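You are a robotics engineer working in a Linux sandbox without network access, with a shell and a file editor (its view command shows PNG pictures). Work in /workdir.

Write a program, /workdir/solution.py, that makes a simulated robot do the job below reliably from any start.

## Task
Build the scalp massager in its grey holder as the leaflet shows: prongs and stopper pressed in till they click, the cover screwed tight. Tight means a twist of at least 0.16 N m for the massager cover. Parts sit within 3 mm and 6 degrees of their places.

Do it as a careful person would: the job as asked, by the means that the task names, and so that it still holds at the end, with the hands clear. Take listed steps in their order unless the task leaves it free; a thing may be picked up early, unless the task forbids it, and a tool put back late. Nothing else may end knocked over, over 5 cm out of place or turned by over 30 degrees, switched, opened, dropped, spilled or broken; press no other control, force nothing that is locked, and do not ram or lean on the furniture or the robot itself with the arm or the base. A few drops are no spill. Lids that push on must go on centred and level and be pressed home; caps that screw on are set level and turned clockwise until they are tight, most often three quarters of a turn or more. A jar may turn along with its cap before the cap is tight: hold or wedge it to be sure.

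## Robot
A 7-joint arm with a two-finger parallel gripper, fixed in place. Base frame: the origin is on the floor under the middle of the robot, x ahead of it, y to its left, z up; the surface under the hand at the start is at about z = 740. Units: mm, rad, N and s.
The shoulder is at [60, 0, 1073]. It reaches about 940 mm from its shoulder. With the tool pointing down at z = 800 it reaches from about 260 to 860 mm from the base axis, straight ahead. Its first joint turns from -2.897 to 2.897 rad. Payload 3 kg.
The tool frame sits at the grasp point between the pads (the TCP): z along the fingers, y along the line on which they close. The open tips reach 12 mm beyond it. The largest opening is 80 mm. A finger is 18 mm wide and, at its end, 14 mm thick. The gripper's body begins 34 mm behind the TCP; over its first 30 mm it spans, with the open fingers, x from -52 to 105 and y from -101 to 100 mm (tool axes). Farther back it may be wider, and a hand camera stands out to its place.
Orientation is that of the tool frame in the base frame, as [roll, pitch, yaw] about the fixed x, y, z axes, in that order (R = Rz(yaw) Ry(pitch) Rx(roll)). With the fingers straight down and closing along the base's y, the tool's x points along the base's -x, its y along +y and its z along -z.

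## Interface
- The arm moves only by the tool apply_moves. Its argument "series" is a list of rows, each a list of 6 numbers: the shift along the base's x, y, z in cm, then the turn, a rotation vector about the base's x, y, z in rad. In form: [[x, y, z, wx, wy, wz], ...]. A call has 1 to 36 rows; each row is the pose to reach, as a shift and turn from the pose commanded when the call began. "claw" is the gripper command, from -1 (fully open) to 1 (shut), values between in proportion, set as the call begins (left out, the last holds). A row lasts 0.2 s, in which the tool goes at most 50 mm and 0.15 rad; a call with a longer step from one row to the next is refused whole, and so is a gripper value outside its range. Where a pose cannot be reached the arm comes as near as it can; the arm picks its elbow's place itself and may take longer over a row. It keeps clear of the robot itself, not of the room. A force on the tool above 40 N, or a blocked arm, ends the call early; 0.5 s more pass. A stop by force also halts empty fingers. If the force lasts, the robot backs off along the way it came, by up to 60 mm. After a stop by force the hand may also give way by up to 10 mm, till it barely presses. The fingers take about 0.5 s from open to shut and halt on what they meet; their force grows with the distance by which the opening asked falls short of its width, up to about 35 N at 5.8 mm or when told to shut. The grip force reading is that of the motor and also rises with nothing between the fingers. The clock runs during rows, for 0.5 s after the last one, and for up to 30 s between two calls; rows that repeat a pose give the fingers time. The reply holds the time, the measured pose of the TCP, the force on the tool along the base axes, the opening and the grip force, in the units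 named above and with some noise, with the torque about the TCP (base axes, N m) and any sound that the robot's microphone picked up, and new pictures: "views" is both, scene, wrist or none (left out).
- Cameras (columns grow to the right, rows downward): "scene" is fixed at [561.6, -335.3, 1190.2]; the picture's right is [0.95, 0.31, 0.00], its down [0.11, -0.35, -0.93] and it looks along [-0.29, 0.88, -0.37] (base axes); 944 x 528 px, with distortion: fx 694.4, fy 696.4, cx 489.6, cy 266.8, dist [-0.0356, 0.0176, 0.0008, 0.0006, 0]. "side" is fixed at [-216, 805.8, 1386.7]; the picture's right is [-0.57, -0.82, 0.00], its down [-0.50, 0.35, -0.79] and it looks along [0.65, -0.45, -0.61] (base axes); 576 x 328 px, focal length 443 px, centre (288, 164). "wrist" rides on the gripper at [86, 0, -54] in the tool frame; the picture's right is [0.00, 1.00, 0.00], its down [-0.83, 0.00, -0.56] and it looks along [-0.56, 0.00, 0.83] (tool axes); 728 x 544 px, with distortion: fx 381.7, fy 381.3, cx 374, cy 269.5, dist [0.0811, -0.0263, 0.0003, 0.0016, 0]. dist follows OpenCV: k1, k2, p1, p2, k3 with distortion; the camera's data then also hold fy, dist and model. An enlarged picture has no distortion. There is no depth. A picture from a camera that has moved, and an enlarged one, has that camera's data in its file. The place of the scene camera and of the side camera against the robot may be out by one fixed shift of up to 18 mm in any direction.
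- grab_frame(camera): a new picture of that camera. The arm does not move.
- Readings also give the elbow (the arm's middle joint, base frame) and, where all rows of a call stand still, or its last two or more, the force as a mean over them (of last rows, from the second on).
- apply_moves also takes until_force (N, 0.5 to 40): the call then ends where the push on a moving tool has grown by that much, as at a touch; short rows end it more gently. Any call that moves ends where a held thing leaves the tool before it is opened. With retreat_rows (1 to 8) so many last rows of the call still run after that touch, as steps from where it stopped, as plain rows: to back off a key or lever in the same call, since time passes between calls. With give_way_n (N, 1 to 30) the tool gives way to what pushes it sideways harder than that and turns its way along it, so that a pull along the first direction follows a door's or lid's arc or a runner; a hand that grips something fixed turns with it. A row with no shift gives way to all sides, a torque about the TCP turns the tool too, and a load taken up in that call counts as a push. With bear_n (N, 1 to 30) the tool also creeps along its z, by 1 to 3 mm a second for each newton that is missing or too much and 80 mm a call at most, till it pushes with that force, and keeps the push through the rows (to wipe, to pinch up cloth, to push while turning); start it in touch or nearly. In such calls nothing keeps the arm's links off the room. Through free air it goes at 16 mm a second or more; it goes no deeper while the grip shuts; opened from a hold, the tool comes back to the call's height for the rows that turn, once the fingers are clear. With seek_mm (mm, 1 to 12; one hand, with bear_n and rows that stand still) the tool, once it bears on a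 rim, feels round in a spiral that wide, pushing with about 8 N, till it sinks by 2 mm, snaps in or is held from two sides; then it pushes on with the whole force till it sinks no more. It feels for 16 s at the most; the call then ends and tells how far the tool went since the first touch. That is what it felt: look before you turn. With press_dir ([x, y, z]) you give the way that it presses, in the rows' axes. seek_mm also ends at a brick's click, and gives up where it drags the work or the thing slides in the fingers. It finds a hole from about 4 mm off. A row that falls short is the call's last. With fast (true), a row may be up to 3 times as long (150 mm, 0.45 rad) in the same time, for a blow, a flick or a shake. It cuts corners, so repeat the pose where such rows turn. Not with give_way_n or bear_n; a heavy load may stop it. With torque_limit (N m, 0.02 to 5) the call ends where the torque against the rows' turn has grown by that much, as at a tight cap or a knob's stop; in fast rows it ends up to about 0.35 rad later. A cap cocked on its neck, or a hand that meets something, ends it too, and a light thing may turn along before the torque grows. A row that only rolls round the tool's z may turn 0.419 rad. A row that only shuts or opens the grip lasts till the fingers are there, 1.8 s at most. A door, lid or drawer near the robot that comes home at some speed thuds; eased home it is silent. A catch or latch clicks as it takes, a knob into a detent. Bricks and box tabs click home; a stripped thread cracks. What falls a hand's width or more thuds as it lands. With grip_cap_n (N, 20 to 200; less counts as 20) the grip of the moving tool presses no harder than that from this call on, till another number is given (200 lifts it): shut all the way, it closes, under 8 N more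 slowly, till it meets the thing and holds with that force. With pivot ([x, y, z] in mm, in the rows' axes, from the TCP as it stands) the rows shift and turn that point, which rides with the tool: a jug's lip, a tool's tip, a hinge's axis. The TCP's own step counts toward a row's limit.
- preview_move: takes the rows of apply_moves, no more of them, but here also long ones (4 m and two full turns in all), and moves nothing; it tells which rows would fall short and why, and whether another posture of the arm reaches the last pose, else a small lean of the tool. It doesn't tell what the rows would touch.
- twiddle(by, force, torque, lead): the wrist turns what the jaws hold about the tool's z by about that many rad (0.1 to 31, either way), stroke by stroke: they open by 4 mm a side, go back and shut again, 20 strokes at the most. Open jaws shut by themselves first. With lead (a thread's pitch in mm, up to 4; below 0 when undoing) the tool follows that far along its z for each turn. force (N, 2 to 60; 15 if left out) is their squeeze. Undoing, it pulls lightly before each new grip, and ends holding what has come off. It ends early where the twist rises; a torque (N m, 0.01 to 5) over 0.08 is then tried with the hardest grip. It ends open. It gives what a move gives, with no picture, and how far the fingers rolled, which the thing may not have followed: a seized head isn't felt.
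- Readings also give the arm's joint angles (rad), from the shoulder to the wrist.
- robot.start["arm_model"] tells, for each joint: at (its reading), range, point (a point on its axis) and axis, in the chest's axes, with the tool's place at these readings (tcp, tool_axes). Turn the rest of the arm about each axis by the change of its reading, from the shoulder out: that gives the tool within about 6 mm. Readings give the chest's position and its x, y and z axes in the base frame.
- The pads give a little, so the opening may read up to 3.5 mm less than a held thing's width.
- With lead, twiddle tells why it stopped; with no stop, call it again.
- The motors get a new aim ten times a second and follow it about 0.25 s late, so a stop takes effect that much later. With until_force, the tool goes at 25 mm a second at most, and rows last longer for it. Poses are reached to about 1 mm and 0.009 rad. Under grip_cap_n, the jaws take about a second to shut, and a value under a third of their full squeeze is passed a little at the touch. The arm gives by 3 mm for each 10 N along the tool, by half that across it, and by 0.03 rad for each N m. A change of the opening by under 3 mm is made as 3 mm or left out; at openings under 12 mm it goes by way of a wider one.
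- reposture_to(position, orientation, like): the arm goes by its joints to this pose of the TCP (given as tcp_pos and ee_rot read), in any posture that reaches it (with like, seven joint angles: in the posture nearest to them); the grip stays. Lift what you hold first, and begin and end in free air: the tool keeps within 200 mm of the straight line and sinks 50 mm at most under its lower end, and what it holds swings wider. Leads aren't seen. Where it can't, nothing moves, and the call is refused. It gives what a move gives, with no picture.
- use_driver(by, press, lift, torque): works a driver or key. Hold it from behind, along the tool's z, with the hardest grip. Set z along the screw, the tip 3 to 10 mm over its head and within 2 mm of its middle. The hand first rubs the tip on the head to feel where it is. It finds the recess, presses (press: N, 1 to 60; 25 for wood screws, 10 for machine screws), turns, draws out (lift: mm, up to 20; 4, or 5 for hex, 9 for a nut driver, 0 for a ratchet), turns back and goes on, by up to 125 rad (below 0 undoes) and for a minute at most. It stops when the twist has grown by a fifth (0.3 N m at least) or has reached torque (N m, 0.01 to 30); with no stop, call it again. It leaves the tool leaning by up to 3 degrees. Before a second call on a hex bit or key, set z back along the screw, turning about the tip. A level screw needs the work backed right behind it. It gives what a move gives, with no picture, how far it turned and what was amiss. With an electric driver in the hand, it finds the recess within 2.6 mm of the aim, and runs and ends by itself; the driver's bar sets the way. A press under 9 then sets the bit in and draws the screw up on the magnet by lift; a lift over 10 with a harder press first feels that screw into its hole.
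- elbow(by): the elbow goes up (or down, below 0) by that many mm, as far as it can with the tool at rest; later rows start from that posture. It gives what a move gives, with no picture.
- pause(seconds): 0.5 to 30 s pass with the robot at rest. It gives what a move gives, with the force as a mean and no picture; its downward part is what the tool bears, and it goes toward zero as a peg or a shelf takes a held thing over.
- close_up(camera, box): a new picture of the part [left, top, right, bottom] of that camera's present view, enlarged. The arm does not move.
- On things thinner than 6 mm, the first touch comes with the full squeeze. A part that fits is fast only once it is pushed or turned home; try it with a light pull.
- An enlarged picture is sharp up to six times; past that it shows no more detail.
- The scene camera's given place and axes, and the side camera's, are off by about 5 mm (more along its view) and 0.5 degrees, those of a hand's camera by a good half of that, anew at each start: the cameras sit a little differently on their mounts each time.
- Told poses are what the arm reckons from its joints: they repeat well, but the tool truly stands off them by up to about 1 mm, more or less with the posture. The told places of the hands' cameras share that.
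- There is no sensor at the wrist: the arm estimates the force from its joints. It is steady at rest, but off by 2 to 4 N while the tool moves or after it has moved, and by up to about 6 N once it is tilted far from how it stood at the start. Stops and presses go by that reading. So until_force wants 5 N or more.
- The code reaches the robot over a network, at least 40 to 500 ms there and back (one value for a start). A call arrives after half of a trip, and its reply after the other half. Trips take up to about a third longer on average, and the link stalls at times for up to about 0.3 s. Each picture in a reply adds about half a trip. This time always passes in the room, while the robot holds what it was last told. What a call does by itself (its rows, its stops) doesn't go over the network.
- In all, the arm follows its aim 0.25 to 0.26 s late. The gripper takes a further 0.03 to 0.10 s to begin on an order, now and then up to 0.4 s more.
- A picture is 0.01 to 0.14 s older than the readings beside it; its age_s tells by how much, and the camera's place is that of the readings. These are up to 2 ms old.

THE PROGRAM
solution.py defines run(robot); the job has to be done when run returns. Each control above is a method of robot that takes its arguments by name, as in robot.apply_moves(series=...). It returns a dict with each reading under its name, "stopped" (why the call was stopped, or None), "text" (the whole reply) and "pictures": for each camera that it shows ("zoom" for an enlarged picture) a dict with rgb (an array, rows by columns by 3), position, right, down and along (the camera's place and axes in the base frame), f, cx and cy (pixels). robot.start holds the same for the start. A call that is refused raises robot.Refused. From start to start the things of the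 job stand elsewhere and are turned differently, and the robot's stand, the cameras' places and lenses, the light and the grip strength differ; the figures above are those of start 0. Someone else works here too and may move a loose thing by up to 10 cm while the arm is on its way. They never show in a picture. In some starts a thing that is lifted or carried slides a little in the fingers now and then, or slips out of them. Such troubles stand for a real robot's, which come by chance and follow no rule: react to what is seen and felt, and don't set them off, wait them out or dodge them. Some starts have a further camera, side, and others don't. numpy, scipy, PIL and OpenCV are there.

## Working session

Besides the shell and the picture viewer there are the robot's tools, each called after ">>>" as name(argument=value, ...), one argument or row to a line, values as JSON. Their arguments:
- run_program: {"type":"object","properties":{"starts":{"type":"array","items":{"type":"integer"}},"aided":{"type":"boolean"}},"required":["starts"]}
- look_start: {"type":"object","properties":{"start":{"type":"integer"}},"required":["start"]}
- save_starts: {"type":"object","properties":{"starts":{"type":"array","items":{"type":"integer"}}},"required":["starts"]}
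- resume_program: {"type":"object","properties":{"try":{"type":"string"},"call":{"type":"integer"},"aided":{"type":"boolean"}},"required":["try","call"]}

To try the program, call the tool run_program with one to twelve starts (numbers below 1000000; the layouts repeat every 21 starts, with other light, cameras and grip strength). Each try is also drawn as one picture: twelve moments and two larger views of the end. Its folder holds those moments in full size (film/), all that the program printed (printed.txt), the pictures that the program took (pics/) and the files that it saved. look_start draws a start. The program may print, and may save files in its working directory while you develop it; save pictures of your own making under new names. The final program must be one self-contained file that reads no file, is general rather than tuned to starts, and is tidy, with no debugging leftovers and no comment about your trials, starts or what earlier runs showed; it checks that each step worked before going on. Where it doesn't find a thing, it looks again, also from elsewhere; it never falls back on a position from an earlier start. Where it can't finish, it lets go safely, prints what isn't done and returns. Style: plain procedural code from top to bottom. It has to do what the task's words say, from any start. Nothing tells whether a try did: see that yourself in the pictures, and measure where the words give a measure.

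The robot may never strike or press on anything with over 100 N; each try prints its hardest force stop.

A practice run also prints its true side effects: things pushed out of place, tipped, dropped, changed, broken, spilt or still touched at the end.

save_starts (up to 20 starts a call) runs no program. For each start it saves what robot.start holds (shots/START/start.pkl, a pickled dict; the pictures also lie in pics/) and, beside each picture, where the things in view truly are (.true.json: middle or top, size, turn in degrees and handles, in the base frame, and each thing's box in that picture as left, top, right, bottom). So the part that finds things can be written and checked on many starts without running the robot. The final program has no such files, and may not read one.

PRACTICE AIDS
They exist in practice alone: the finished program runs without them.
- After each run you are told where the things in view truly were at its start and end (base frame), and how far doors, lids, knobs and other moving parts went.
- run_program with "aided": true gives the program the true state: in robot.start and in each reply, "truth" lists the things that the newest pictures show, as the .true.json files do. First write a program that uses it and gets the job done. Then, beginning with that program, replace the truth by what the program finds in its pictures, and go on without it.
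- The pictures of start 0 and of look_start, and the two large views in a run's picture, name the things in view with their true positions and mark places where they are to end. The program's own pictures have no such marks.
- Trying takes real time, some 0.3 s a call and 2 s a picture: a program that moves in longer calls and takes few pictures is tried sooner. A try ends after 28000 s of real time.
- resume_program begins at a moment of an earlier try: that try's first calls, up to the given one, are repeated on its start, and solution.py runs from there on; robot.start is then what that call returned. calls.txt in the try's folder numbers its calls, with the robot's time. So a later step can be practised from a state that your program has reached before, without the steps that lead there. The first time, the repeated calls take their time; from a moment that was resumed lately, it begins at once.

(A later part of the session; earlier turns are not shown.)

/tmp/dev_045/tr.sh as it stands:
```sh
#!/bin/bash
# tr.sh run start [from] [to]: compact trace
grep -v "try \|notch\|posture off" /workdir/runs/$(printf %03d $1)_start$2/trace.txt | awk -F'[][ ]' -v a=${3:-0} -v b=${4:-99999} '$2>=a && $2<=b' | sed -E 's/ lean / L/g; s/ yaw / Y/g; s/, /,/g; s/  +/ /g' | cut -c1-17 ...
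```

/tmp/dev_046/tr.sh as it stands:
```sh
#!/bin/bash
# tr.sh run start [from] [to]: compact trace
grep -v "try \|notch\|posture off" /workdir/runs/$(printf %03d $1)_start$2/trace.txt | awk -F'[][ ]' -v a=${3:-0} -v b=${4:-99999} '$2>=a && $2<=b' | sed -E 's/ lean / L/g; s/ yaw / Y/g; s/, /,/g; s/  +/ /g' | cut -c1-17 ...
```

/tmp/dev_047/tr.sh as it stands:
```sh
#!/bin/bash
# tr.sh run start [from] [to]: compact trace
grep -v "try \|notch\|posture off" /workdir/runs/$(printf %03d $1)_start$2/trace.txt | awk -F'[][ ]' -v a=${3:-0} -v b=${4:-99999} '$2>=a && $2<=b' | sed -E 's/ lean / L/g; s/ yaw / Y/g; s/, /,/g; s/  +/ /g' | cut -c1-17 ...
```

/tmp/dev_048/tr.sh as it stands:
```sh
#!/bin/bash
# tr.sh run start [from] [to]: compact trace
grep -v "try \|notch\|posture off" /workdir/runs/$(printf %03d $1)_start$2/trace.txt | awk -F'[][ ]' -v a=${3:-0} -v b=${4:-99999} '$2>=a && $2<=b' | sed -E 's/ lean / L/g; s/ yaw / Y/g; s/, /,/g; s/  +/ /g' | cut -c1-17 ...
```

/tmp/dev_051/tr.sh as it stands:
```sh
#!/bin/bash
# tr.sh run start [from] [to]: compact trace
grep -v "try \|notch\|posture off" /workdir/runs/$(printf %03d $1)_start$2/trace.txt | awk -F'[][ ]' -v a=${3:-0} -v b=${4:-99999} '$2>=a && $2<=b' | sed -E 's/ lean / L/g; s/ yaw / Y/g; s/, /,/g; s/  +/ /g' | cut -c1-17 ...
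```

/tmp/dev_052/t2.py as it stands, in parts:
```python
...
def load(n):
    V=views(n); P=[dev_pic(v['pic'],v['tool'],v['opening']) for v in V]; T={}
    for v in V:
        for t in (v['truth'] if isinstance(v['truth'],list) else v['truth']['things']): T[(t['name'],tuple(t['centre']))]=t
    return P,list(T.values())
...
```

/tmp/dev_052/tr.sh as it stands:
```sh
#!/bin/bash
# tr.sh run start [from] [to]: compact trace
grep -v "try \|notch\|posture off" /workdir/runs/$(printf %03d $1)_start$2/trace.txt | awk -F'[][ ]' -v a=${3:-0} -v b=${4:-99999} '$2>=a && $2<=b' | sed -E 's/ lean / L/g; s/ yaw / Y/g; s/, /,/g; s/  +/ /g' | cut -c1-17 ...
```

>>> run_program(
  starts=[20,92,80,103,106,93,138,45,49,53,58,60],
)

```text
start 20: the program ran to its end; ended at 1063 s after 519 calls; force stops 0; side effects: none; picture: runs/052_start20/film.png
truly, at the start (base frame, mm): prong plate middle [229.0, 645.0, 747.0], turned -147.0 degrees; oil tank middle [297.0, 816.0, 776.0], turned -73.0 degrees; roller prong middle [484.0, 415.0, 746.0], turned -22.0 degrees; roller prong middle [430.0, 573.0, 752.0], turned 43.0 degrees; roller prong middle [462.0, 689.0, 746.0], turned 72.0 degrees; roller prong middle [432.0, 365.0, 746.0], turned 29.0 degrees; roller prong middle [261.0, 486.0, 746.0], turned -83.0 degrees; massager cover middle [565.0, 516.0, 774.0], turned -31.0 degrees; filler stopper middle [425.0, 442.0, 783.0], turned 141.0 degrees; prong block middle [358.0, 495.0, 760.0], turned -39.0 degrees
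truly, at the end (base frame, mm): prong plate middle [417.0, 588.0, 791.0], turned 133.0 degrees; oil tank middle [417.0, 588.0, 825.0], turned -103.0 degrees; roller prong middle [416.0, 565.0, 781.0], turned -75.0 degrees; roller prong middle [417.0, 611.0, 781.0], turned 89.0 degrees; roller prong middle [440.0, 587.0, 781.0], turned -76.0 degrees; roller prong middle [417.0, 588.0, 781.0], turned -74.0 degrees; roller prong middle [394.0, 588.0, 781.0], turned -15.0 degrees; massager cover middle [417.0, 588.0, 823.0], turned -33.0 degrees; filler stopper middle [417.0, 588.0, 864.0], turned -161.0 degrees; prong block middle [358.0, 495.0, 760.0], turned -39.0 degrees; massager leaflet middle [546.0, 832.0, 873.0], turned -40.0 degrees; address label middle [98.0, 840.0, 815.0], turned -45.0 degrees
truly, parts that move: pink mailer right inner wall turns from 90 (shut) to 0 (open) degrees: 0 at the start, 0 to 0 on the way, 0 at the end; pink mailer right wall top turns from 90 (shut) to 0 (open) degrees: 0 at the start, 0 to 0 on the way, 0 at the end; pink mailer right front ear turns from 90 (shut) to 0 (open) degrees: -0 at the start, -0 to -0 on the way, -0 at the end; pink mailer right outer wall turns from 90 (shut) to 0 (open) degrees: -0 at the start, -0 to -0 on the way, -0 at the end
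place plate: the prong is no longer where it was
place plate: the plate is no longer where it was
The massager is built.
cpu 92 76 pics 520 calls 6 clicks

start 92: the program ran to its end; ended at 927 s after 469 calls; force stops 0; side effects: none; picture: runs/052_start92/film.png
truly, at the start (base frame, mm): prong plate middle [133.0, 537.0, 747.0], turned 4.0 degrees; oil tank middle [265.0, 594.0, 776.0], turned -103.0 degrees; roller prong middle [461.0, 606.0, 746.0], turned 90.0 degrees; roller prong middle [120.0, 385.0, 746.0], turned -49.0 degrees; roller prong middle [301.0, 330.0, 746.0], turned -6.0 degrees; roller prong middle [372.0, 614.0, 746.0], turned 122.0 degrees; roller prong middle [366.0, 590.0, 746.0], turned 62.0 degrees; massager cover middle [535.0, 455.0, 774.0], turned -71.0 degrees; filler stopper middle [547.0, 355.0, 783.0], turned -176.0 degrees; address label middle [-25.0, 463.0, 815.0], turned 0.0 degrees; label feeder middle [-25.0, 506.0, 777.0], turned 0.0 degrees; balm tin middle [-45.0, 355.0, 750.0], turned 0.0 degrees; prong block middle [462.0, 350.0, 760.0], turned 4.0 degrees
truly, at the end (base frame, mm): prong plate middle [381.0, 510.0, 791.0], turned -2.0 degrees; oil tank middle [381.0, 510.0, 825.0], turned -117.0 degrees; roller prong middle [365.0, 527.0, 781.0], turned -31.0 degrees; roller prong middle [381.0, 510.0, 781.0], turned -13.0 degrees; roller prong middle [398.0, 526.0, 781.0], turned -157.0 degrees; roller prong middle [364.0, 494.0, 781.0], turned -137.0 degrees; roller prong middle [397.0, 493.0, 781.0], turned -137.0 degrees; massager cover middle [381.0, 510.0, 823.0], turned -71.0 degrees; filler stopper middle [381.0, 510.0, 864.0], turned -152.0 degrees; prong block middle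 [462.0, 350.0, 760.0], turned 4.0 degrees; massager leaflet middle [350.0, 787.0, 873.0], turned 9.0 degrees; address label middle [-25.0, 463.0, 815.0], turned 0.0 degrees
truly, parts that move: pink mailer right inner wall turns from 90 (shut) to 0 (open) degrees: 0 at the start, 0 to 0 on the way, 0 at the end; pink mailer right wall top turns from 90 (shut) to 0 (open) degrees: 0 at the start, 0 to 0 on the way, 0 at the end; pink mailer right outer wall turns from 90 (shut) to 0 (open) degrees: -0 at the start, -0 to -0 on the way, -0 at the end; pink mailer right front ear turns from 90 (shut) to 0 (open) degrees: -0 at the start, -0 to -0 on the way, -0 at the end
The massager is built.
cpu 254 71 pics 470 calls 6 clicks

start 80: the program ran to its end; ended at 1023 s after 552 calls; force stops 0; side effects: none; picture: runs/052_start80/film.png
truly, at the start (base frame, mm): prong plate middle [375.0, 437.0, 747.0], turned -126.0 degrees; oil tank middle [436.0, 604.0, 776.0], turned 61.0 degrees; roller prong middle [443.0, 401.0, 746.0], turned -128.0 degrees; roller prong middle [558.0, 295.0, 746.0], turned 3.0 degrees; roller prong middle [702.0, 426.0, 746.0], turned -11.0 degrees; roller prong middle [565.0, 613.0, 746.0], turned 43.0 degrees; roller prong middle [466.0, 243.0, 746.0], turned -82.0 degrees; massager cover middle [649.0, 328.0, 774.0], turned -110.0 degrees; filler stopper middle [554.0, 244.0, 783.0], turned 135.0 degrees; prong block middle [494.0, 303.0, 760.0], turned -45.0 degrees
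truly, at the end (base frame, mm): prong plate middle [559.0, 446.0, 791.0], turned -47.0 degrees; oil tank middle [559.0, 447.0, 825.0], turned 28.0 degrees; roller prong middle [582.0, 445.0, 781.0], turned -175.0 degrees; roller prong middle [559.0, 469.0, 781.0], turned -124.0 degrees; roller prong middle [536.0, 447.0, 781.0], turned -20.0 degrees; roller prong middle [558.0, 423.0, 781.0], turned -67.0 degrees; roller prong middle [559.0, 446.0, 781.0], turned -120.0 degrees; massager cover middle [559.0, 446.0, 823.0], turned -97.0 degrees; filler stopper middle [559.0, 447.0, 864.0], turned -126.0 degrees; prong block middle [494.0, 303.0, 760.0], turned -45.0 degrees; massager leaflet middle [748.0, 655.0, 873.0], turned -38.0 degrees; address label middle [239.0, 699.0, 815.0], turned -45.0 degrees
truly, parts that move: pink mailer right inner wall turns from 90 (shut) to 0 (open) degrees: 0 at the start, 0 to 0 on the way, 0 at the end; pink mailer right wall top turns from 90 (shut) to 0 (open) degrees: 0 at the start, 0 to 0 on the way, 0 at the end; pink mailer right front ear turns from 90 (shut) to 0 (open) degrees: -0 at the start, -0 to -0 on the way, -0 at the end; pink mailer right outer wall turns from 90 (shut) to 0 (open) degrees: -0 at the start, -0 to -0 on the way, -0 at the end
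place plate: the plate has slipped out of the fingers
The massager is built.
cpu 147 85 pics 553 calls 6 clicks

start 103: the program ran to its end; ended at 1079 s after 466 calls; force stops 1, the hardest at 40 N; side effects: none; picture: runs/052_start103/film.png
truly, at the start (base frame, mm): prong plate middle [190.0, 713.0, 747.0], turned -55.0 degrees; oil tank middle [407.0, 749.0, 776.0], turned -121.0 degrees; roller prong middle [715.0, 564.0, 745.0], turned -101.0 degrees; roller prong middle [455.0, 365.0, 746.0], turned -88.0 degrees; roller prong middle [357.0, 658.0, 746.0], turned -60.0 degrees; roller prong middle [497.0, 494.0, 746.0], turned -60.0 degrees; roller prong middle [383.0, 579.0, 747.0], turned -52.0 degrees; massager cover middle [578.0, 574.0, 774.0], turned 69.0 degrees; filler stopper middle [405.0, 425.0, 783.0], turned 135.0 degrees; prong block middle [344.0, 485.0, 760.0], turned -45.0 degrees
truly, at the end (base frame, mm): prong plate middle [452.0, 623.0, 791.0], turned -47.0 degrees; oil tank middle [453.0, 623.0, 825.0], turned -139.0 degrees; roller prong middle [453.0, 646.0, 781.0], turned -135.0 degrees; roller prong middle [429.0, 624.0, 781.0], turned 162.0 degrees; roller prong middle [475.0, 622.0, 781.0], turned -164.0 degrees; roller prong middle [452.0, 600.0, 781.0], turned -32.0 degrees; roller prong middle [452.0, 623.0, 781.0], turned -114.0 degrees; massager cover middle [452.0, 623.0, 823.0], turned 10.0 degrees; filler stopper middle [453.0, 623.0, 864.0], turned -144.0 degrees; prong block middle [344.0, 485.0, 760.0], turned -45.0 degrees; massager leaflet middle [653.0, 829.0, 873.0], turned -44.0 degrees; address label middle [133.0, 875.0, 815.0], turned -45.0 degrees
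truly, parts that move: pink mailer right inner wall turns from 90 (shut) to 0 (open) degrees: 0 at the start, 0 to 0 on the way, 0 at the end; pink mailer right front ear turns from 90 (shut) to 0 (open) degrees: -0 at the start, -0 to -0 on the way, -0 at the end; pink mailer right outer wall turns from 90 (shut) to 0 (open) degrees: -0 at the start, -0 to -0 on the way, -0 at the end; pink mailer right back ear turns from 90 (shut) to 0 (open) degrees: 0 at the start, 0 to 0 on the way, 0 at the end; pink mailer right wall top turns from 90 (shut) to 0 (open) degrees: 0 at the start, 0 to 0 on the way, 0 at the end
place tank: the tank is no longer where it was
The massager is built.
cpu 145 72 pics 467 calls 6 clicks

start 106: the program ran to its end; ended at 1336 s after 540 calls; force stops 0; side effects: none; picture: runs/052_start106/film.png
truly, at the start (base frame, mm): prong plate middle [786.0, 187.0, 747.0], turned 93.0 degrees; oil tank middle [918.0, 177.0, 776.0], turned 79.0 degrees; roller prong middle [849.0, 48.0, 747.0], turned 151.0 degrees; roller prong middle [620.0, -98.0, 746.0], turned -34.0 degrees; roller prong middle [882.0, -126.0, 746.0], turned 167.0 degrees; roller prong middle [724.0, 8.0, 746.0], turned 155.0 degrees; massager cover middle [757.0, -164.0, 774.0], turned -168.0 degrees; filler stopper middle [665.0, -175.0, 783.0], turned 90.0 degrees; prong block middle [665.0, -90.0, 760.0], turned -90.0 degrees
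truly, at the end (base frame, mm): prong plate middle [811.0, -30.0, 791.0], turned 89.0 degrees; oil tank middle [811.0, -31.0, 825.0], turned 49.0 degrees; roller prong middle [795.0, -14.0, 781.0], turned 164.0 degrees; roller prong middle [827.0, -47.0, 781.0], turned 168.0 degrees; roller prong middle [827.0, -14.0, 781.0], turned -139.0 degrees; roller prong middle [794.0, -46.0, 781.0], turned 114.0 degrees; massager cover middle [811.0, -30.0, 823.0], turned -82.0 degrees; filler stopper middle [811.0, -31.0, 864.0], turned 148.0 degrees; prong block middle [666.0, -90.0, 760.0], turned -90.0 degrees; massager leaflet middle [1092.0, 54.0, 873.0], turned -94.0 degrees; address label middle [763.0, 375.0, 815.0], turned -90.0 degrees
truly, parts that move: pink mailer right inner wall turns from 90 (shut) to 0 (open) degrees: 0 at the start, 0 to 0 on the way, 0 at the end; pink mailer right wall top turns from 90 (shut) to 0 (open) degrees: 0 at the start, 0 to 0 on the way, 0 at the end; pink mailer right outer wall turns from 90 (shut) to 0 (open) degrees: -0 at the start, -0 to -0 on the way, -0 at the end
clear holder: the way to the prong is not as planned
The massager is built.
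cpu 334 80 pics 541 calls 6 clicks

start 93: the program ran to its end; ended at 995 s after 490 calls; force stops 0; side effects: none; picture: runs/052_start93/film.png
truly, at the start (base frame, mm): prong plate middle [647.0, 215.0, 747.0], turned 145.0 degrees; oil tank middle [782.0, 215.0, 776.0], turned -75.0 degrees; roller prong middle [774.0, -65.0, 746.0], turned -114.0 degrees; roller prong middle [673.0, -49.0, 746.0], turned -129.0 degrees; roller prong middle [721.0, 105.0, 746.0], turned -103.0 degrees; roller prong middle [843.0, 113.0, 746.0], turned -95.0 degrees; roller prong middle [679.0, -143.0, 746.0], turned -81.0 degrees; massager cover middle [816.0, -138.0, 774.0], turned 81.0 degrees; filler stopper middle [588.0, -125.0, 783.0], turned 84.0 degrees; prong block middle [598.0, -41.0, 760.0], turned -96.0 degrees
truly, at the end (base frame, mm): prong plate middle [760.0, 20.0, 791.0], turned 88.0 degrees; oil tank middle [761.0, 20.0, 825.0], turned -109.0 degrees; roller prong middle [776.0, 4.0, 781.0], turned 124.0 degrees; roller prong middle [744.0, 37.0, 781.0], turned -77.0 degrees; roller prong middle [743.0, 5.0, 781.0], turned -71.0 degrees; roller prong middle [760.0, 20.0, 781.0], turned -99.0 degrees; massager cover middle [760.0, 20.0, 823.0], turned 3.0 degrees; filler stopper middle [761.0, 20.0, 864.0], turned 155.0 degrees; prong block middle [597.0, -41.0, 760.0], turned -97.0 degrees; massager leaflet middle [1013.0, 122.0, 873.0], turned -88.0 degrees; address label middle [713.0, 425.0, 815.0], turned -90.0 degrees
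truly, parts that move: pink mailer right inner wall turns from 90 (shut) to 0 (open) degrees: 0 at the start, 0 to 0 on the way, 0 at the end; pink mailer right wall top turns from 90 (shut) to 0 (open) degrees: 0 at the start, 0 to 0 on the way, 0 at the end; pink mailer right front ear turns from 90 (shut) to 0 (open) degrees: -0 at the start, -0 to -0 on the way, -0 at the end
place prong: the way to the prong is not as planned
The massager is built.
cpu 121 75 pics 491 calls 6 clicks

start 138: the program ran to its end; ended at 1103 s after 495 calls; force stops 0; side effects: none; picture: runs/052_start138/film.png
truly, at the start (base frame, mm): prong plate middle [361.0, 376.0, 747.0], turned 106.0 degrees; oil tank middle [373.0, 510.0, 776.0], turned -87.0 degrees; roller prong middle [463.0, 610.0, 746.0], turned 47.0 degrees; roller prong middle [563.0, 635.0, 746.0], turned 32.0 degrees; roller prong middle [317.0, 630.0, 746.0], turned 103.0 degrees; roller prong middle [786.0, 435.0, 746.0], turned -9.0 degrees; roller prong middle [624.0, 581.0, 746.0], turned 84.0 degrees; massager cover middle [739.0, 529.0, 774.0], turned -147.0 degrees; filler stopper middle [700.0, 393.0, 783.0], turned -165.0 degrees
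truly, at the end (base frame, mm): prong plate middle [581.0, 510.0, 791.0], turned 180.0 degrees; oil tank middle [581.0, 510.0, 825.0], turned -54.0 degrees; roller prong middle [565.0, 494.0, 781.0], turned -134.0 degrees; roller prong middle [565.0, 526.0, 781.0], turned -32.0 degrees; roller prong middle [597.0, 493.0, 781.0], turned 111.0 degrees; roller prong middle [581.0, 510.0, 781.0], turned -75.0 degrees; roller prong middle [598.0, 526.0, 781.0], turned -68.0 degrees; massager cover middle [581.0, 510.0, 823.0], turned 60.0 degrees; filler stopper middle [581.0, 510.0, 864.0], turned -171.0 degrees; prong block middle [618.0, 371.0, 760.0], turned 15.0 degrees; massager leaflet middle [469.0, 781.0, 873.0], turned -3.0 degrees; address label middle [175.0, 463.0, 815.0], turned 0.0 degrees
truly, parts that move: pink mailer right inner wall turns from 90 (shut) to 0 (open) degrees: 0 at the start, 0 to 0 on the way, 0 at the end; pink mailer right wall top turns from 90 (shut) to 0 (open) degrees: 0 at the start, 0 to 0 on the way, 0 at the end; pink mailer right outer wall turns from 90 (shut) to 0 (open) degrees: -0 at the start, -0 to -0 on the way, -0 at the end; pink mailer right lid wing turns from 90 (shut) to 0 (open) degrees: 0 at the start, 0 to 0 on the way, 0 at the end; pink mailer right back ear turns from 90 (shut) to 0 (open) degrees: 0 at the start, 0 to 0 on the way, 0 at the end; pink mailer right front ear turns from 90 (shut) to 0 (open) degrees: -0 at the start, -0 to -0 on the way, -0 at the end
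The massager is built.
cpu 148 72 pics 496 calls 6 clicks

start 45: the program ran to its end; ended at 960 s after 485 calls; force stops 0; side effects: none; picture: runs/052_start45/film.png
truly, at the start (base frame, mm): prong plate middle [106.0, 657.0, 747.0], turned -80.0 degrees; oil tank middle [300.0, 718.0, 776.0], turned -150.0 degrees; roller prong middle [582.0, 523.0, 746.0], turned 106.0 degrees; roller prong middle [231.0, 623.0, 746.0], turned -137.0 degrees; roller prong middle [502.0, 583.0, 746.0], turned 16.0 degrees; roller prong middle [472.0, 600.0, 746.0], turned 67.0 degrees; roller prong middle [367.0, 296.0, 746.0], turned -29.0 degrees; massager cover middle [431.0, 496.0, 774.0], turned 152.0 degrees; filler stopper middle [385.0, 383.0, 783.0], turned 133.0 degrees; prong block middle [326.0, 445.0, 760.0], turned -47.0 degrees
truly, at the end (base frame, mm): prong plate middle [346.0, 588.0, 791.0], turned -47.0 degrees; oil tank middle [347.0, 588.0, 825.0], turned 119.0 degrees; roller prong middle [323.0, 588.0, 781.0], turned -32.0 degrees; roller prong middle [345.0, 565.0, 781.0], turned -95.0 degrees; roller prong middle [369.0, 587.0, 781.0], turned -32.0 degrees; roller prong middle [347.0, 611.0, 781.0], turned -120.0 degrees; roller prong middle [346.0, 588.0, 781.0], turned -43.0 degrees; massager cover middle [346.0, 588.0, 823.0], turned 167.0 degrees; filler stopper middle [347.0, 588.0, 864.0], turned -155.0 degrees; prong block middle [326.0, 445.0, 760.0], turned -47.0 degrees; massager leaflet middle [452.0, 863.0, 873.0], turned -46.0 degrees; address label middle [27.0, 840.0, 815.0], turned -45.0 degrees
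truly, parts that move: pink mailer right inner wall turns from 90 (shut) to 0 (open) degrees: 0 at the start, 0 to 0 on the way, 0 at the end; pink mailer right wall top turns from 90 (shut) to 0 (open) degrees: 0 at the start, 0 to 0 on the way, 0 at the end; pink mailer right outer wall turns from 90 (shut) to 0 (open) degrees: -0 at the start, -0 to -0 on the way, -0 at the end; pink mailer right front ear turns from 90 (shut) to 0 (open) degrees: -0 at the start, -0 to -0 on the way, -0 at the end
place prong: the prong cannot be brought to its place as it is held
The massager is built.
cpu 106 73 pics 486 calls 6 clicks

start 49: the program ran to its end; ended at 1108 s after 532 calls; force stops 0; side effects: none; picture: runs/052_start49/film.png
truly, at the start (base frame, mm): prong plate middle [126.0, 473.0, 747.0], turned 17.0 degrees; oil tank middle [254.0, 584.0, 776.0], turned -177.0 degrees; roller prong middle [396.0, 618.0, 746.0], turned 11.0 degrees; roller prong middle [487.0, 477.0, 746.0], turned 18.0 degrees; roller prong middle [325.0, 627.0, 746.0], turned -20.0 degrees; roller prong middle [554.0, 318.0, 746.0], turned -55.0 degrees; roller prong middle [561.0, 454.0, 746.0], turned 3.0 degrees; massager cover middle [538.0, 582.0, 774.0], turned -117.0 degrees; filler stopper middle [525.0, 365.0, 783.0], turned 180.0 degrees; prong block middle [440.0, 365.0, 760.0], turned 0.0 degrees
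truly, at the end (base frame, mm): prong plate middle [381.0, 510.0, 791.0], turned -2.0 degrees; oil tank middle [381.0, 511.0, 825.0], turned 179.0 degrees; roller prong middle [364.0, 494.0, 781.0], turned 49.0 degrees; roller prong middle [365.0, 527.0, 781.0], turned -69.0 degrees; roller prong middle [398.0, 526.0, 781.0], turned -14.0 degrees; roller prong middle [397.0, 493.0, 781.0], turned -60.0 degrees; roller prong middle [381.0, 510.0, 781.0], turned -50.0 degrees; massager cover middle [381.0, 510.0, 823.0], turned 166.0 degrees; filler stopper middle [381.0, 511.0, 864.0], turned -166.0 degrees; prong block middle [440.0, 365.0, 760.0], turned 0.0 degrees; massager leaflet middle [349.0, 768.0, 873.0], turned 2.0 degrees; address label middle [-25.0, 463.0, 815.0], turned 0.0 degrees
truly, parts that move: pink mailer right inner wall turns from 90 (shut) to 0 (open) degrees: 0 at the start, 0 to 0 on the way, 0 at the end; pink mailer right wall top turns from 90 (shut) to 0 (open) degrees: 0 at the start, 0 to 0 on the way, 0 at the end
place prong: something near the prong has moved
place prong: the prong has slipped out of the fingers
place prong: the prong has slipped out of the fingers
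place prong: the prong is no longer where it was
place prong: the way to the prong is not as planned
place prong: the prong cannot be taken where it lies
The massager is built.
cpu 152 87 pics 533 calls 6 clicks

start 53: the program ran to its end; ended at 826 s after 448 calls; force stops 0; side effects: none; picture: runs/052_start53/film.png
truly, at the start (base frame, mm): prong plate middle [545.0, 196.0, 747.0], turned 81.0 degrees; oil tank middle [742.0, 108.0, 776.0], turned 134.0 degrees; roller prong middle [768.0, 24.0, 750.0], turned 13.0 degrees; roller prong middle [665.0, -169.0, 746.0], turned -2.0 degrees; roller prong middle [555.0, -231.0, 746.0], turned -61.0 degrees; roller prong middle [831.0, -38.0, 746.0], turned 5.0 degrees; roller prong middle [530.0, 73.0, 746.0], turned 176.0 degrees; massager cover middle [782.0, -171.0, 774.0], turned 46.0 degrees; filler stopper middle [565.0, -175.0, 783.0], turned 90.0 degrees
truly, at the end (base frame, mm): prong plate middle [710.0, -31.0, 791.0], turned 88.0 degrees; oil tank middle [711.0, -31.0, 825.0], turned 118.0 degrees; roller prong middle [694.0, -14.0, 781.0], turned -45.0 degrees; roller prong middle [726.0, -47.0, 781.0], turned 175.0 degrees; roller prong middle [694.0, -46.0, 781.0], turned -175.0 degrees; roller prong middle [727.0, -15.0, 781.0], turned -121.0 degrees; roller prong middle [710.0, -31.0, 781.0], turned -110.0 degrees; massager cover middle [710.0, -31.0, 823.0], turned -6.0 degrees; filler stopper middle [711.0, -31.0, 864.0], turned 145.0 degrees; prong block middle [565.0, -90.0, 760.0], turned -90.0 degrees; massager leaflet middle [989.0, 79.0, 873.0], turned -94.0 degrees; address label middle [663.0, 375.0, 815.0], turned -90.0 degrees
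truly, parts that move: pink mailer right inner wall turns from 90 (shut) to 0 (open) degrees: 0 at the start, 0 to 0 on the way, 0 at the end; pink mailer right wall top turns from 90 (shut) to 0 (open) degrees: 0 at the start, 0 to 0 on the way, 0 at the end; pink mailer right outer wall turns from 90 (shut) to 0 (open) degrees: -0 at the start, -0 to -0 on the way, -0 at the end; pink mailer right back ear turns from 90 (shut) to 0 (open) degrees: 0 at the start, 0 to 0 on the way, 0 at the end
place plate: the plate has slipped out of the fingers
The massager is built.
cpu 84 71 pics 449 calls 6 clicks

start 58: the program ran to its end; ended at 3647 s after 603 calls; force stops 0; side effects: none; picture: runs/052_start58/film.png
truly, at the start (base frame, mm): prong plate middle [79.0, 505.0, 747.0], turned 159.0 degrees; oil tank middle [193.0, 617.0, 776.0], turned 180.0 degrees; roller prong middle [488.0, 333.0, 745.0], turned -53.0 degrees; roller prong middle [520.0, 491.0, 746.0], turned 49.0 degrees; roller prong middle [407.0, 360.0, 746.0], turned -172.0 degrees; roller prong middle [192.0, 402.0, 746.0], turned -3.0 degrees; roller prong middle [247.0, 688.0, 746.0], turned -27.0 degrees; massager cover middle [534.0, 594.0, 774.0], turned -53.0 degrees; filler stopper middle [475.0, 415.0, 783.0], turned 180.0 degrees; prong block middle [390.0, 415.0, 760.0], turned 0.0 degrees
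truly, at the end (base frame, mm): prong plate middle [334.0, 569.0, 798.0], turned 156.0 degrees; oil tank middle [193.0, 617.0, 776.0], turned 180.0 degrees; roller prong middle [198.0, 507.0, 746.0], turned 113.0 degrees; roller prong middle [343.0, 547.0, 788.0], turned -17.0 degrees; roller prong middle [317.0, 572.0, 817.0], turned -54.0 degrees; roller prong middle [330.0, 560.0, 802.0], turned 4.0 degrees; roller prong middle [347.0, 559.0, 818.0], turned -7.0 degrees; massager cover middle [534.0, 594.0, 774.0], turned -53.0 degrees; filler stopper middle [475.0, 415.0, 783.0], turned 180.0 degrees; prong block middle [390.0, 415.0, 760.0], turned 0.0 degrees; massager leaflet middle [309.0, 851.0, 873.0], turned 6.0 degrees
truly, parts that move: pink mailer right inner wall turns from 90 (shut) to 0 (open) degrees: 0 at the start, 0 to 0 on the way, 0 at the end; pink mailer right wall top turns from 90 (shut) to 0 (open) degrees: 0 at the start, 0 to 0 on the way, 0 at the end; pink mailer right outer wall turns from 90 (shut) to 0 (open) degrees: -0 at the start, -0 to -0 on the way, -0 at the end; pink mailer right front ear turns from 90 (shut) to 0 (open) degrees: -0 at the start, -0 to -0 on the way, -0 at the end; pink mailer right lid wing turns from 90 (shut) to 0 (open) degrees: 0 at the start, 0 to 0 on the way, 0 at the end; pink mailer right back ear turns from 90 (shut) to 0 (open) degrees: 0 at the start, 0 to 0 on the way, 0 at the end
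place prong: the arm does not take the posture that is needed
place prong: the plate is not in its place any more
recover: the plate does not sit in its place
place plate: not to be seen: plate
place plate: not to be seen: plate
place plate: not to be seen: plate
place plate: not to be seen: plate
place plate: not to be seen: plate
place plate: not to be seen: plate
Not done: the plate is not in the holder; not all prongs are in; the tank is not on; the cover is not screwed tight; the stopper is not in; 4 of the 6 clicks were heard.
cpu 2832 179 pics 604 calls 4 clicks

start 60: the program ran to its end; ended at 979 s after 433 calls; force stops 0; side effects: none; picture: runs/052_start60/film.png
truly, at the start (base frame, mm): prong plate middle [130.0, 516.0, 747.0], turned 30.0 degrees; oil tank middle [339.0, 713.0, 776.0], turned -103.0 degrees; roller prong middle [243.0, 682.0, 746.0], turned -20.0 degrees; roller prong middle [252.0, 479.0, 746.0], turned -106.0 degrees; roller prong middle [319.0, 477.0, 746.0], turned -28.0 degrees; roller prong middle [468.0, 712.0, 746.0], turned 94.0 degrees; roller prong middle [336.0, 412.0, 746.0], turned -141.0 degrees; massager cover middle [479.0, 629.0, 774.0], turned -154.0 degrees; filler stopper middle [530.0, 474.0, 783.0], turned 172.0 degrees; address label middle [-25.0, 563.0, 815.0], turned 0.0 degrees; balm tin middle [-45.0, 455.0, 750.0], turned 0.0 degrees; label feeder middle [-25.0, 606.0, 777.0], turned 0.0 degrees; pink mailer right inner wall middle [-137.0, 539.0, 741.0], turned to 0.0 degrees (shut 90.0, open 0.0); pink mailer right front ear middle [-209.0, 451.0, 741.0], turned to -0.0 degrees (shut 90.0, open 0.0); pink mailer right wall top middle [-169.0, 539.0, 741.0], turned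 to 0.0 degrees (shut 90.0, open 0.0); pink mailer right outer wall middle [-202.0, 539.0, 741.0], turned to -0.0 degrees (shut 90.0, open 0.0)
truly, at the end (base frame, mm): prong plate middle [381.0, 611.0, 791.0], turned 179.0 degrees; oil tank middle [381.0, 611.0, 825.0], turned 168.0 degrees; roller prong middle [398.0, 627.0, 781.0], turned -76.0 degrees; roller prong middle [364.0, 595.0, 781.0], turned -148.0 degrees; roller prong middle [381.0, 611.0, 781.0], turned -50.0 degrees; roller prong middle [365.0, 627.0, 781.0], turned -30.0 degrees; roller prong middle [397.0, 594.0, 781.0], turned -6.0 degrees; massager cover middle [381.0, 611.0, 823.0], turned -64.0 degrees; filler stopper middle [381.0, 611.0, 864.0], turned -170.0 degrees; prong block middle [446.0, 485.0, 760.0], turned -8.0 degrees; massager leaflet middle [369.0, 905.0, 873.0], turned -10.0 degrees; address label middle [-25.0, 563.0, 815.0], turned 0.0 degrees
truly, parts that move: pink mailer right inner wall turns from 90 (shut) to 0 (open) degrees: 0 at the start, 0 to 0 on the way, 0 at the end; pink mailer right front ear turns from 90 (shut) to 0 (open) degrees: -0 at the start, -0 to -0 on the way, -0 at the end; pink mailer right wall top turns from 90 (shut) to 0 (open) degrees: 0 at the start, 0 to 0 on the way, 0 at the end; pink mailer right outer wall turns from 90 (shut) to 0 (open) degrees: -0 at the start, -0 to -0 on the way, -0 at the end; pink mailer right back ear turns from 90 (shut) to 0 (open) degrees: 0 at the start, 0 to 0 on the way, 0 at the end; pink mailer right lid wing turns from 90 (shut) to 0 (open) degrees: 0 at the start, 0 to 0 on the way, 0 at the end
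The massager is built.
cpu 146 65 pics 434 calls 6 clicks
```

```bash
cd /workdir/dev; ./tr.sh 52 58 | grep -n "" | awk -F: '{print}' | sed -n '1,200p' | cut -d: -f2- | tail -48 | cut -c1-220; grep REFUSED /workdir/runs/052_start58/trace.txt | cut -c1-500
```

```text
[193 p35] move aside prong [524.1,482.9,747.0] L83.1 Y-66.7 (-1,0) 3 25 3.0
[197 p36] hover prong [524.1,482.9,747.0] L83.1 Y-66.7 -> [523.7,483.1,747.0] L83.1 Y-66.6 1.0
[202 p36] reached,left 0.6 off [-0.4 -0.2 -0.6]
[203 p36] grip 12.9
[204 p37] held [523.7,483.1,747.0] L83.1 Y-66.6 -> [524.5,483.7,746.9] L83.1 Y-66.1 1.0
[212 p37] parked [205.0,455.7,746.9] L83.0 Y-150.0 left -0.4
[218 p37] TROUBLE place_prong the arm does not take the posture that is needed
[222 p38] refit plate [330.6,560.9,784.0] L0.0 Y-179.9 -> [331.1,560.7,784.0] L0.0 Y-179.6 0.87
[222 p38] refit head [347.3,577.2,788.6] L0.0 Y-179.6 -> [347.3,577.2,788.6] L0.0 Y-179.6 0.0
[222 p38] refit head [314.7,576.9,788.6] L0.0 Y-179.6 -> [314.7,576.9,788.6] L0.0 Y-179.6 0.0
[224 p39] fetch prong [205.2,455.2,746.9] L83.0 Y-150.0 (1,38) 5 25
[227 p40] hover prong [205.2,455.2,746.9] L83.0 Y-150.0 -> [206.6,456.6,747.0] L83.1 Y-150.1 0.93
[231 p40] reached,left 0.5 off [-0.4 0.1 -1. ]
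[232 p40] grip 12.9
[233 p41] held [206.6,456.6,747.0] L83.1 Y-150.1 -> [206.9,456.3,747.0] L83.1 Y-149.6 0.9
[239 p42] in hand [376.8,577.1,870.0] L0.1 Y-179.6 -> [376.8,577.3,870.8] L0.7 Y-179.6 0.88
[239 p42] refit plate [331.1,560.7,784.0] L0.0 Y-179.6 -> [329.9,560.6,784.5] L0.0 Y-179.7 0.82
[243 p42] lowered prong [0. 0. 0.] left -0.1
[248 p43] refit plate [329.9,560.6,784.5] L0.0 Y-179.7 -> [330.6,560.7,783.9] L0.0 Y-178.7 0.88
[248 p43] refit head [346.6,577.4,788.6] L0.0 Y-178.7 -> [346.4,577.0,788.6] L0.0 Y-178.7 0.94
[248 p43] refit head [314.0,576.6,788.6] L0.0 Y-178.7 -> [314.0,576.6,788.6] L0.0 Y-178.7 0.0
[252 p43] SOUND ['heard: snap']
[252 p43] pressed 22 left -0.3
[255 p44] move aside prong [494.6,338.2,747.0] L83.1 Y46.4 (1,0) 3 25 3.0
[258 p45] hover prong [494.6,338.2,747.0] L83.1 Y46.4 -> [494.5,338.2,747.0] L83.1 Y46.7 0.93
[264 p45] reached,left 0.1 off [ 0.1 0.2 -0.1]
[265 p45] grip 12.9
[266 p46] held [494.5,338.2,747.0] L83.1 Y46.7 -> [494.6,337.4,747.0] L83.1 Y46.4 0.9
[273 p46] parked [203.9,455.7,746.9] L83.0 Y180.0 left -0.5
[277 p47] fetch prong [203.8,456.3,746.9] L83.0 Y180.0 (1,38) 5 25
[280 p48] hover prong [203.8,456.3,746.9] L83.0 Y180.0 -> [205.1,455.5,747.0] L83.1 Y-179.9 0.96
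[286 p48] reached,left 0.2 off [ 0.2 -0.2 -0.1]
[287 p48] grip 12.9
[288 p49] held [205.1,455.5,747.0] L83.1 Y-179.9 -> [205.1,455.5,747.0] L83.1 Y-180.0 0.9
[294 p50] in hand [335.5,556.1,870.4] L0.1 Y136.5 -> [335.7,556.4,871.1] L0.2 Y136.5 0.92
[294 p50] refit plate [330.6,560.7,784.0] L0.0 Y-178.7 -> [331.5,560.1,783.6] L0.0 Y-178.3 0.14
[294 p50] TROUBLE place_prong the plate is not in its place any more
[297 p51] in hand [336.9,556.4,915.5] L0.2 Y136.5 -> [337.2,556.7,915.8] L0.2 Y136.5 0.9
[302 p51] parked [191.0,503.7,746.9] L83.0 Y-150.0 left -0.0
[308 p52] refit plate [330.6,560.7,784.0] L0.0 Y-178.7 -> [331.2,565.4,785.1] L0.0 Y-177.8 0.06
[308 p52] askew [332.5,555.5,773.4] L6.1 Y-178.2 0.05
[308 p52] TROUBLE recover the plate does not sit in its place
[358 p73] TROUBLE place_plate not to be seen: plate
[407 p94] TROUBLE place_plate not to be seen: plate
[456 p115] TROUBLE place_plate not to be seen: plate
[505 p136] TROUBLE place_plate not to be seen: plate
[554 p157] TROUBLE place_plate not to be seen: plate
[603 p178] TROUBLE place_plate not to be seen: plate
```

View /workdir/runs/052_start58/film.png

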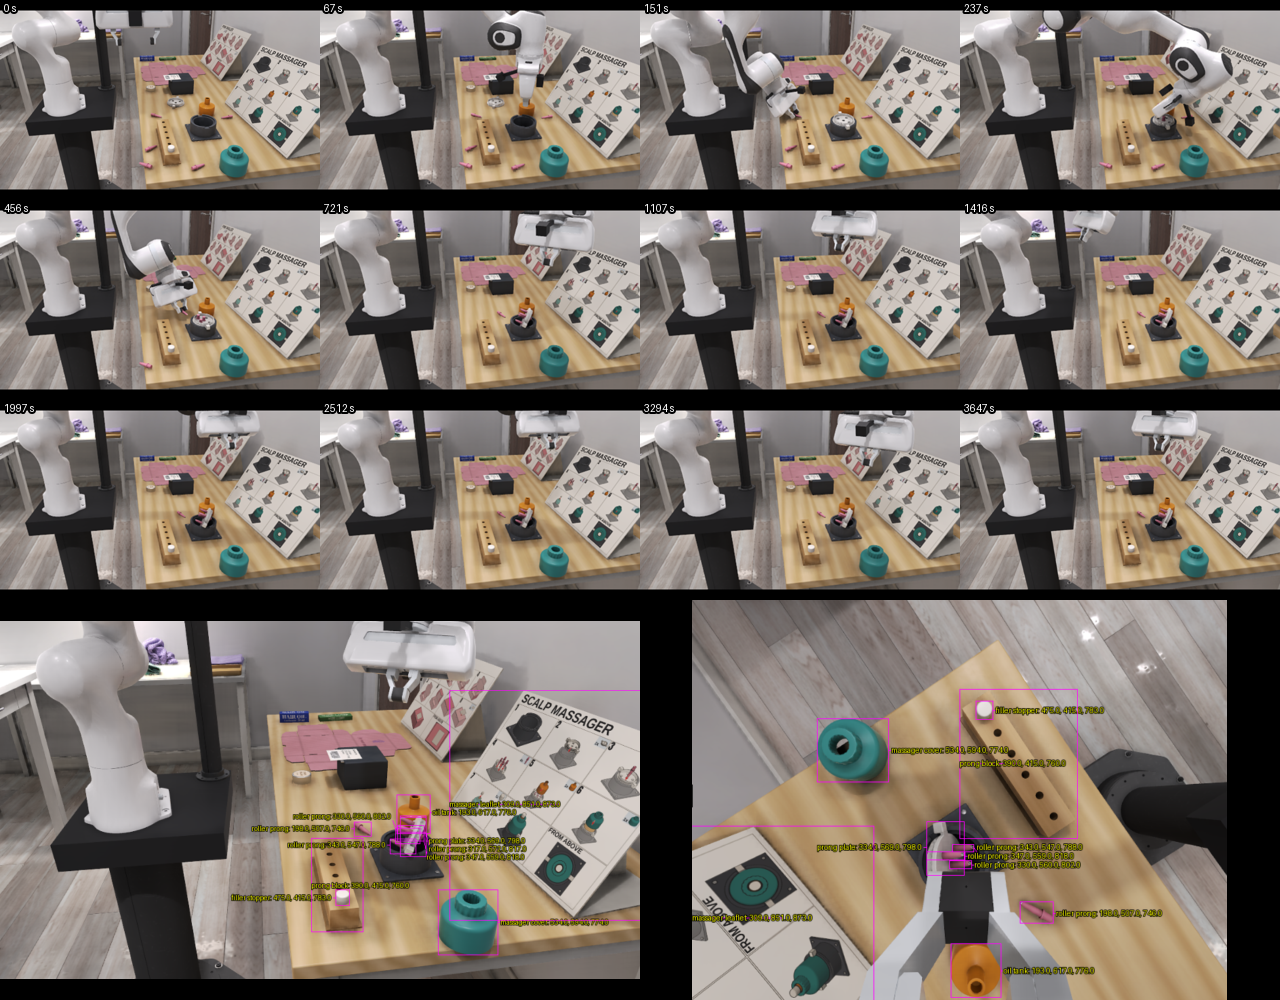

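```bash
cd /workdir/runs/052_start58; python3 - <<'E'
import glob,os,pickle,cv2,numpy as np
st=pickle.load(open('state.pkl','rb'))
files=sorted(glob.glob('pics/*_wrist.png'),key=lambda f:int(os.path.basename(f).split('_')[0]))
files=files[len(files)-len(st['log']):]
ims=[]
for k in (43,44,45,46,47,48,49,50,51):
    im=cv2.resize(cv2.imread(files[k]),(485,362)); cv2.putText(im,f"p{k} c{st['log'][k]['call']}",(5,20),0,0.7,(0,255,255),2); ims.append(im)
cv2.imwrite('/tmp/m58.png',np.vstack([np.hstack(ims[i:i+3]) for i in (0,3,6)]))
E
sed -n '250,300p' calls.txt | cut -c1-200; ls film
```

```text
250 482.3 s apply_moves
251 483.3 s apply_moves
252 487.7 s apply_moves
253 489.4 s apply_moves
254 492.0 s reposture_to
255 493.0 s apply_moves
256 495.7 s apply_moves
257 498.5 s reposture_to
258 499.5 s apply_moves
259 501.0 s apply_moves
260 502.5 s apply_moves
261 503.5 s apply_moves
262 504.5 s apply_moves
263 505.9 s apply_moves
264 507.9 s apply_moves
265 509.3 s apply_moves
266 510.3 s apply_moves
267 512.6 s apply_moves
268 513.9 s apply_moves
269 515.3 s reposture_to
270 518.6 s reposture_to
271 519.8 s reposture_to
272 522.0 s apply_moves
273 524.6 s apply_moves
274 526.0 s apply_moves
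275 527.8 s apply_moves
276 530.0 s reposture_to
277 531.0 s apply_moves
278 532.8 s apply_moves
279 535.7 s reposture_to
280 536.7 s apply_moves
281 538.2 s apply_moves
282 539.6 s apply_moves
283 540.7 s apply_moves
284 541.7 s apply_moves
285 543.4 s apply_moves
286 545.4 s apply_moves
287 546.8 s apply_moves
288 547.9 s apply_moves
289 550.1 s apply_moves
290 551.4 s apply_moves
291 552.8 s reposture_to
292 555.3 s reposture_to
293 557.9 s reposture_to
294 558.9 s apply_moves
295 560.5 s apply_moves
296 561.7 s apply_moves
297 562.7 s apply_moves
298 565.8 s reposture_to
299 568.0 s reposture_to
300 570.3 s reposture_to
00_0s.png
01_67s.png
02_151s.png
03_237s.png
04_456s.png
05_721s.png
06_1107s.png
07_1416s.png
08_1997s.png
09_2512s.png
10_3294s.png
11_3647s.png
```

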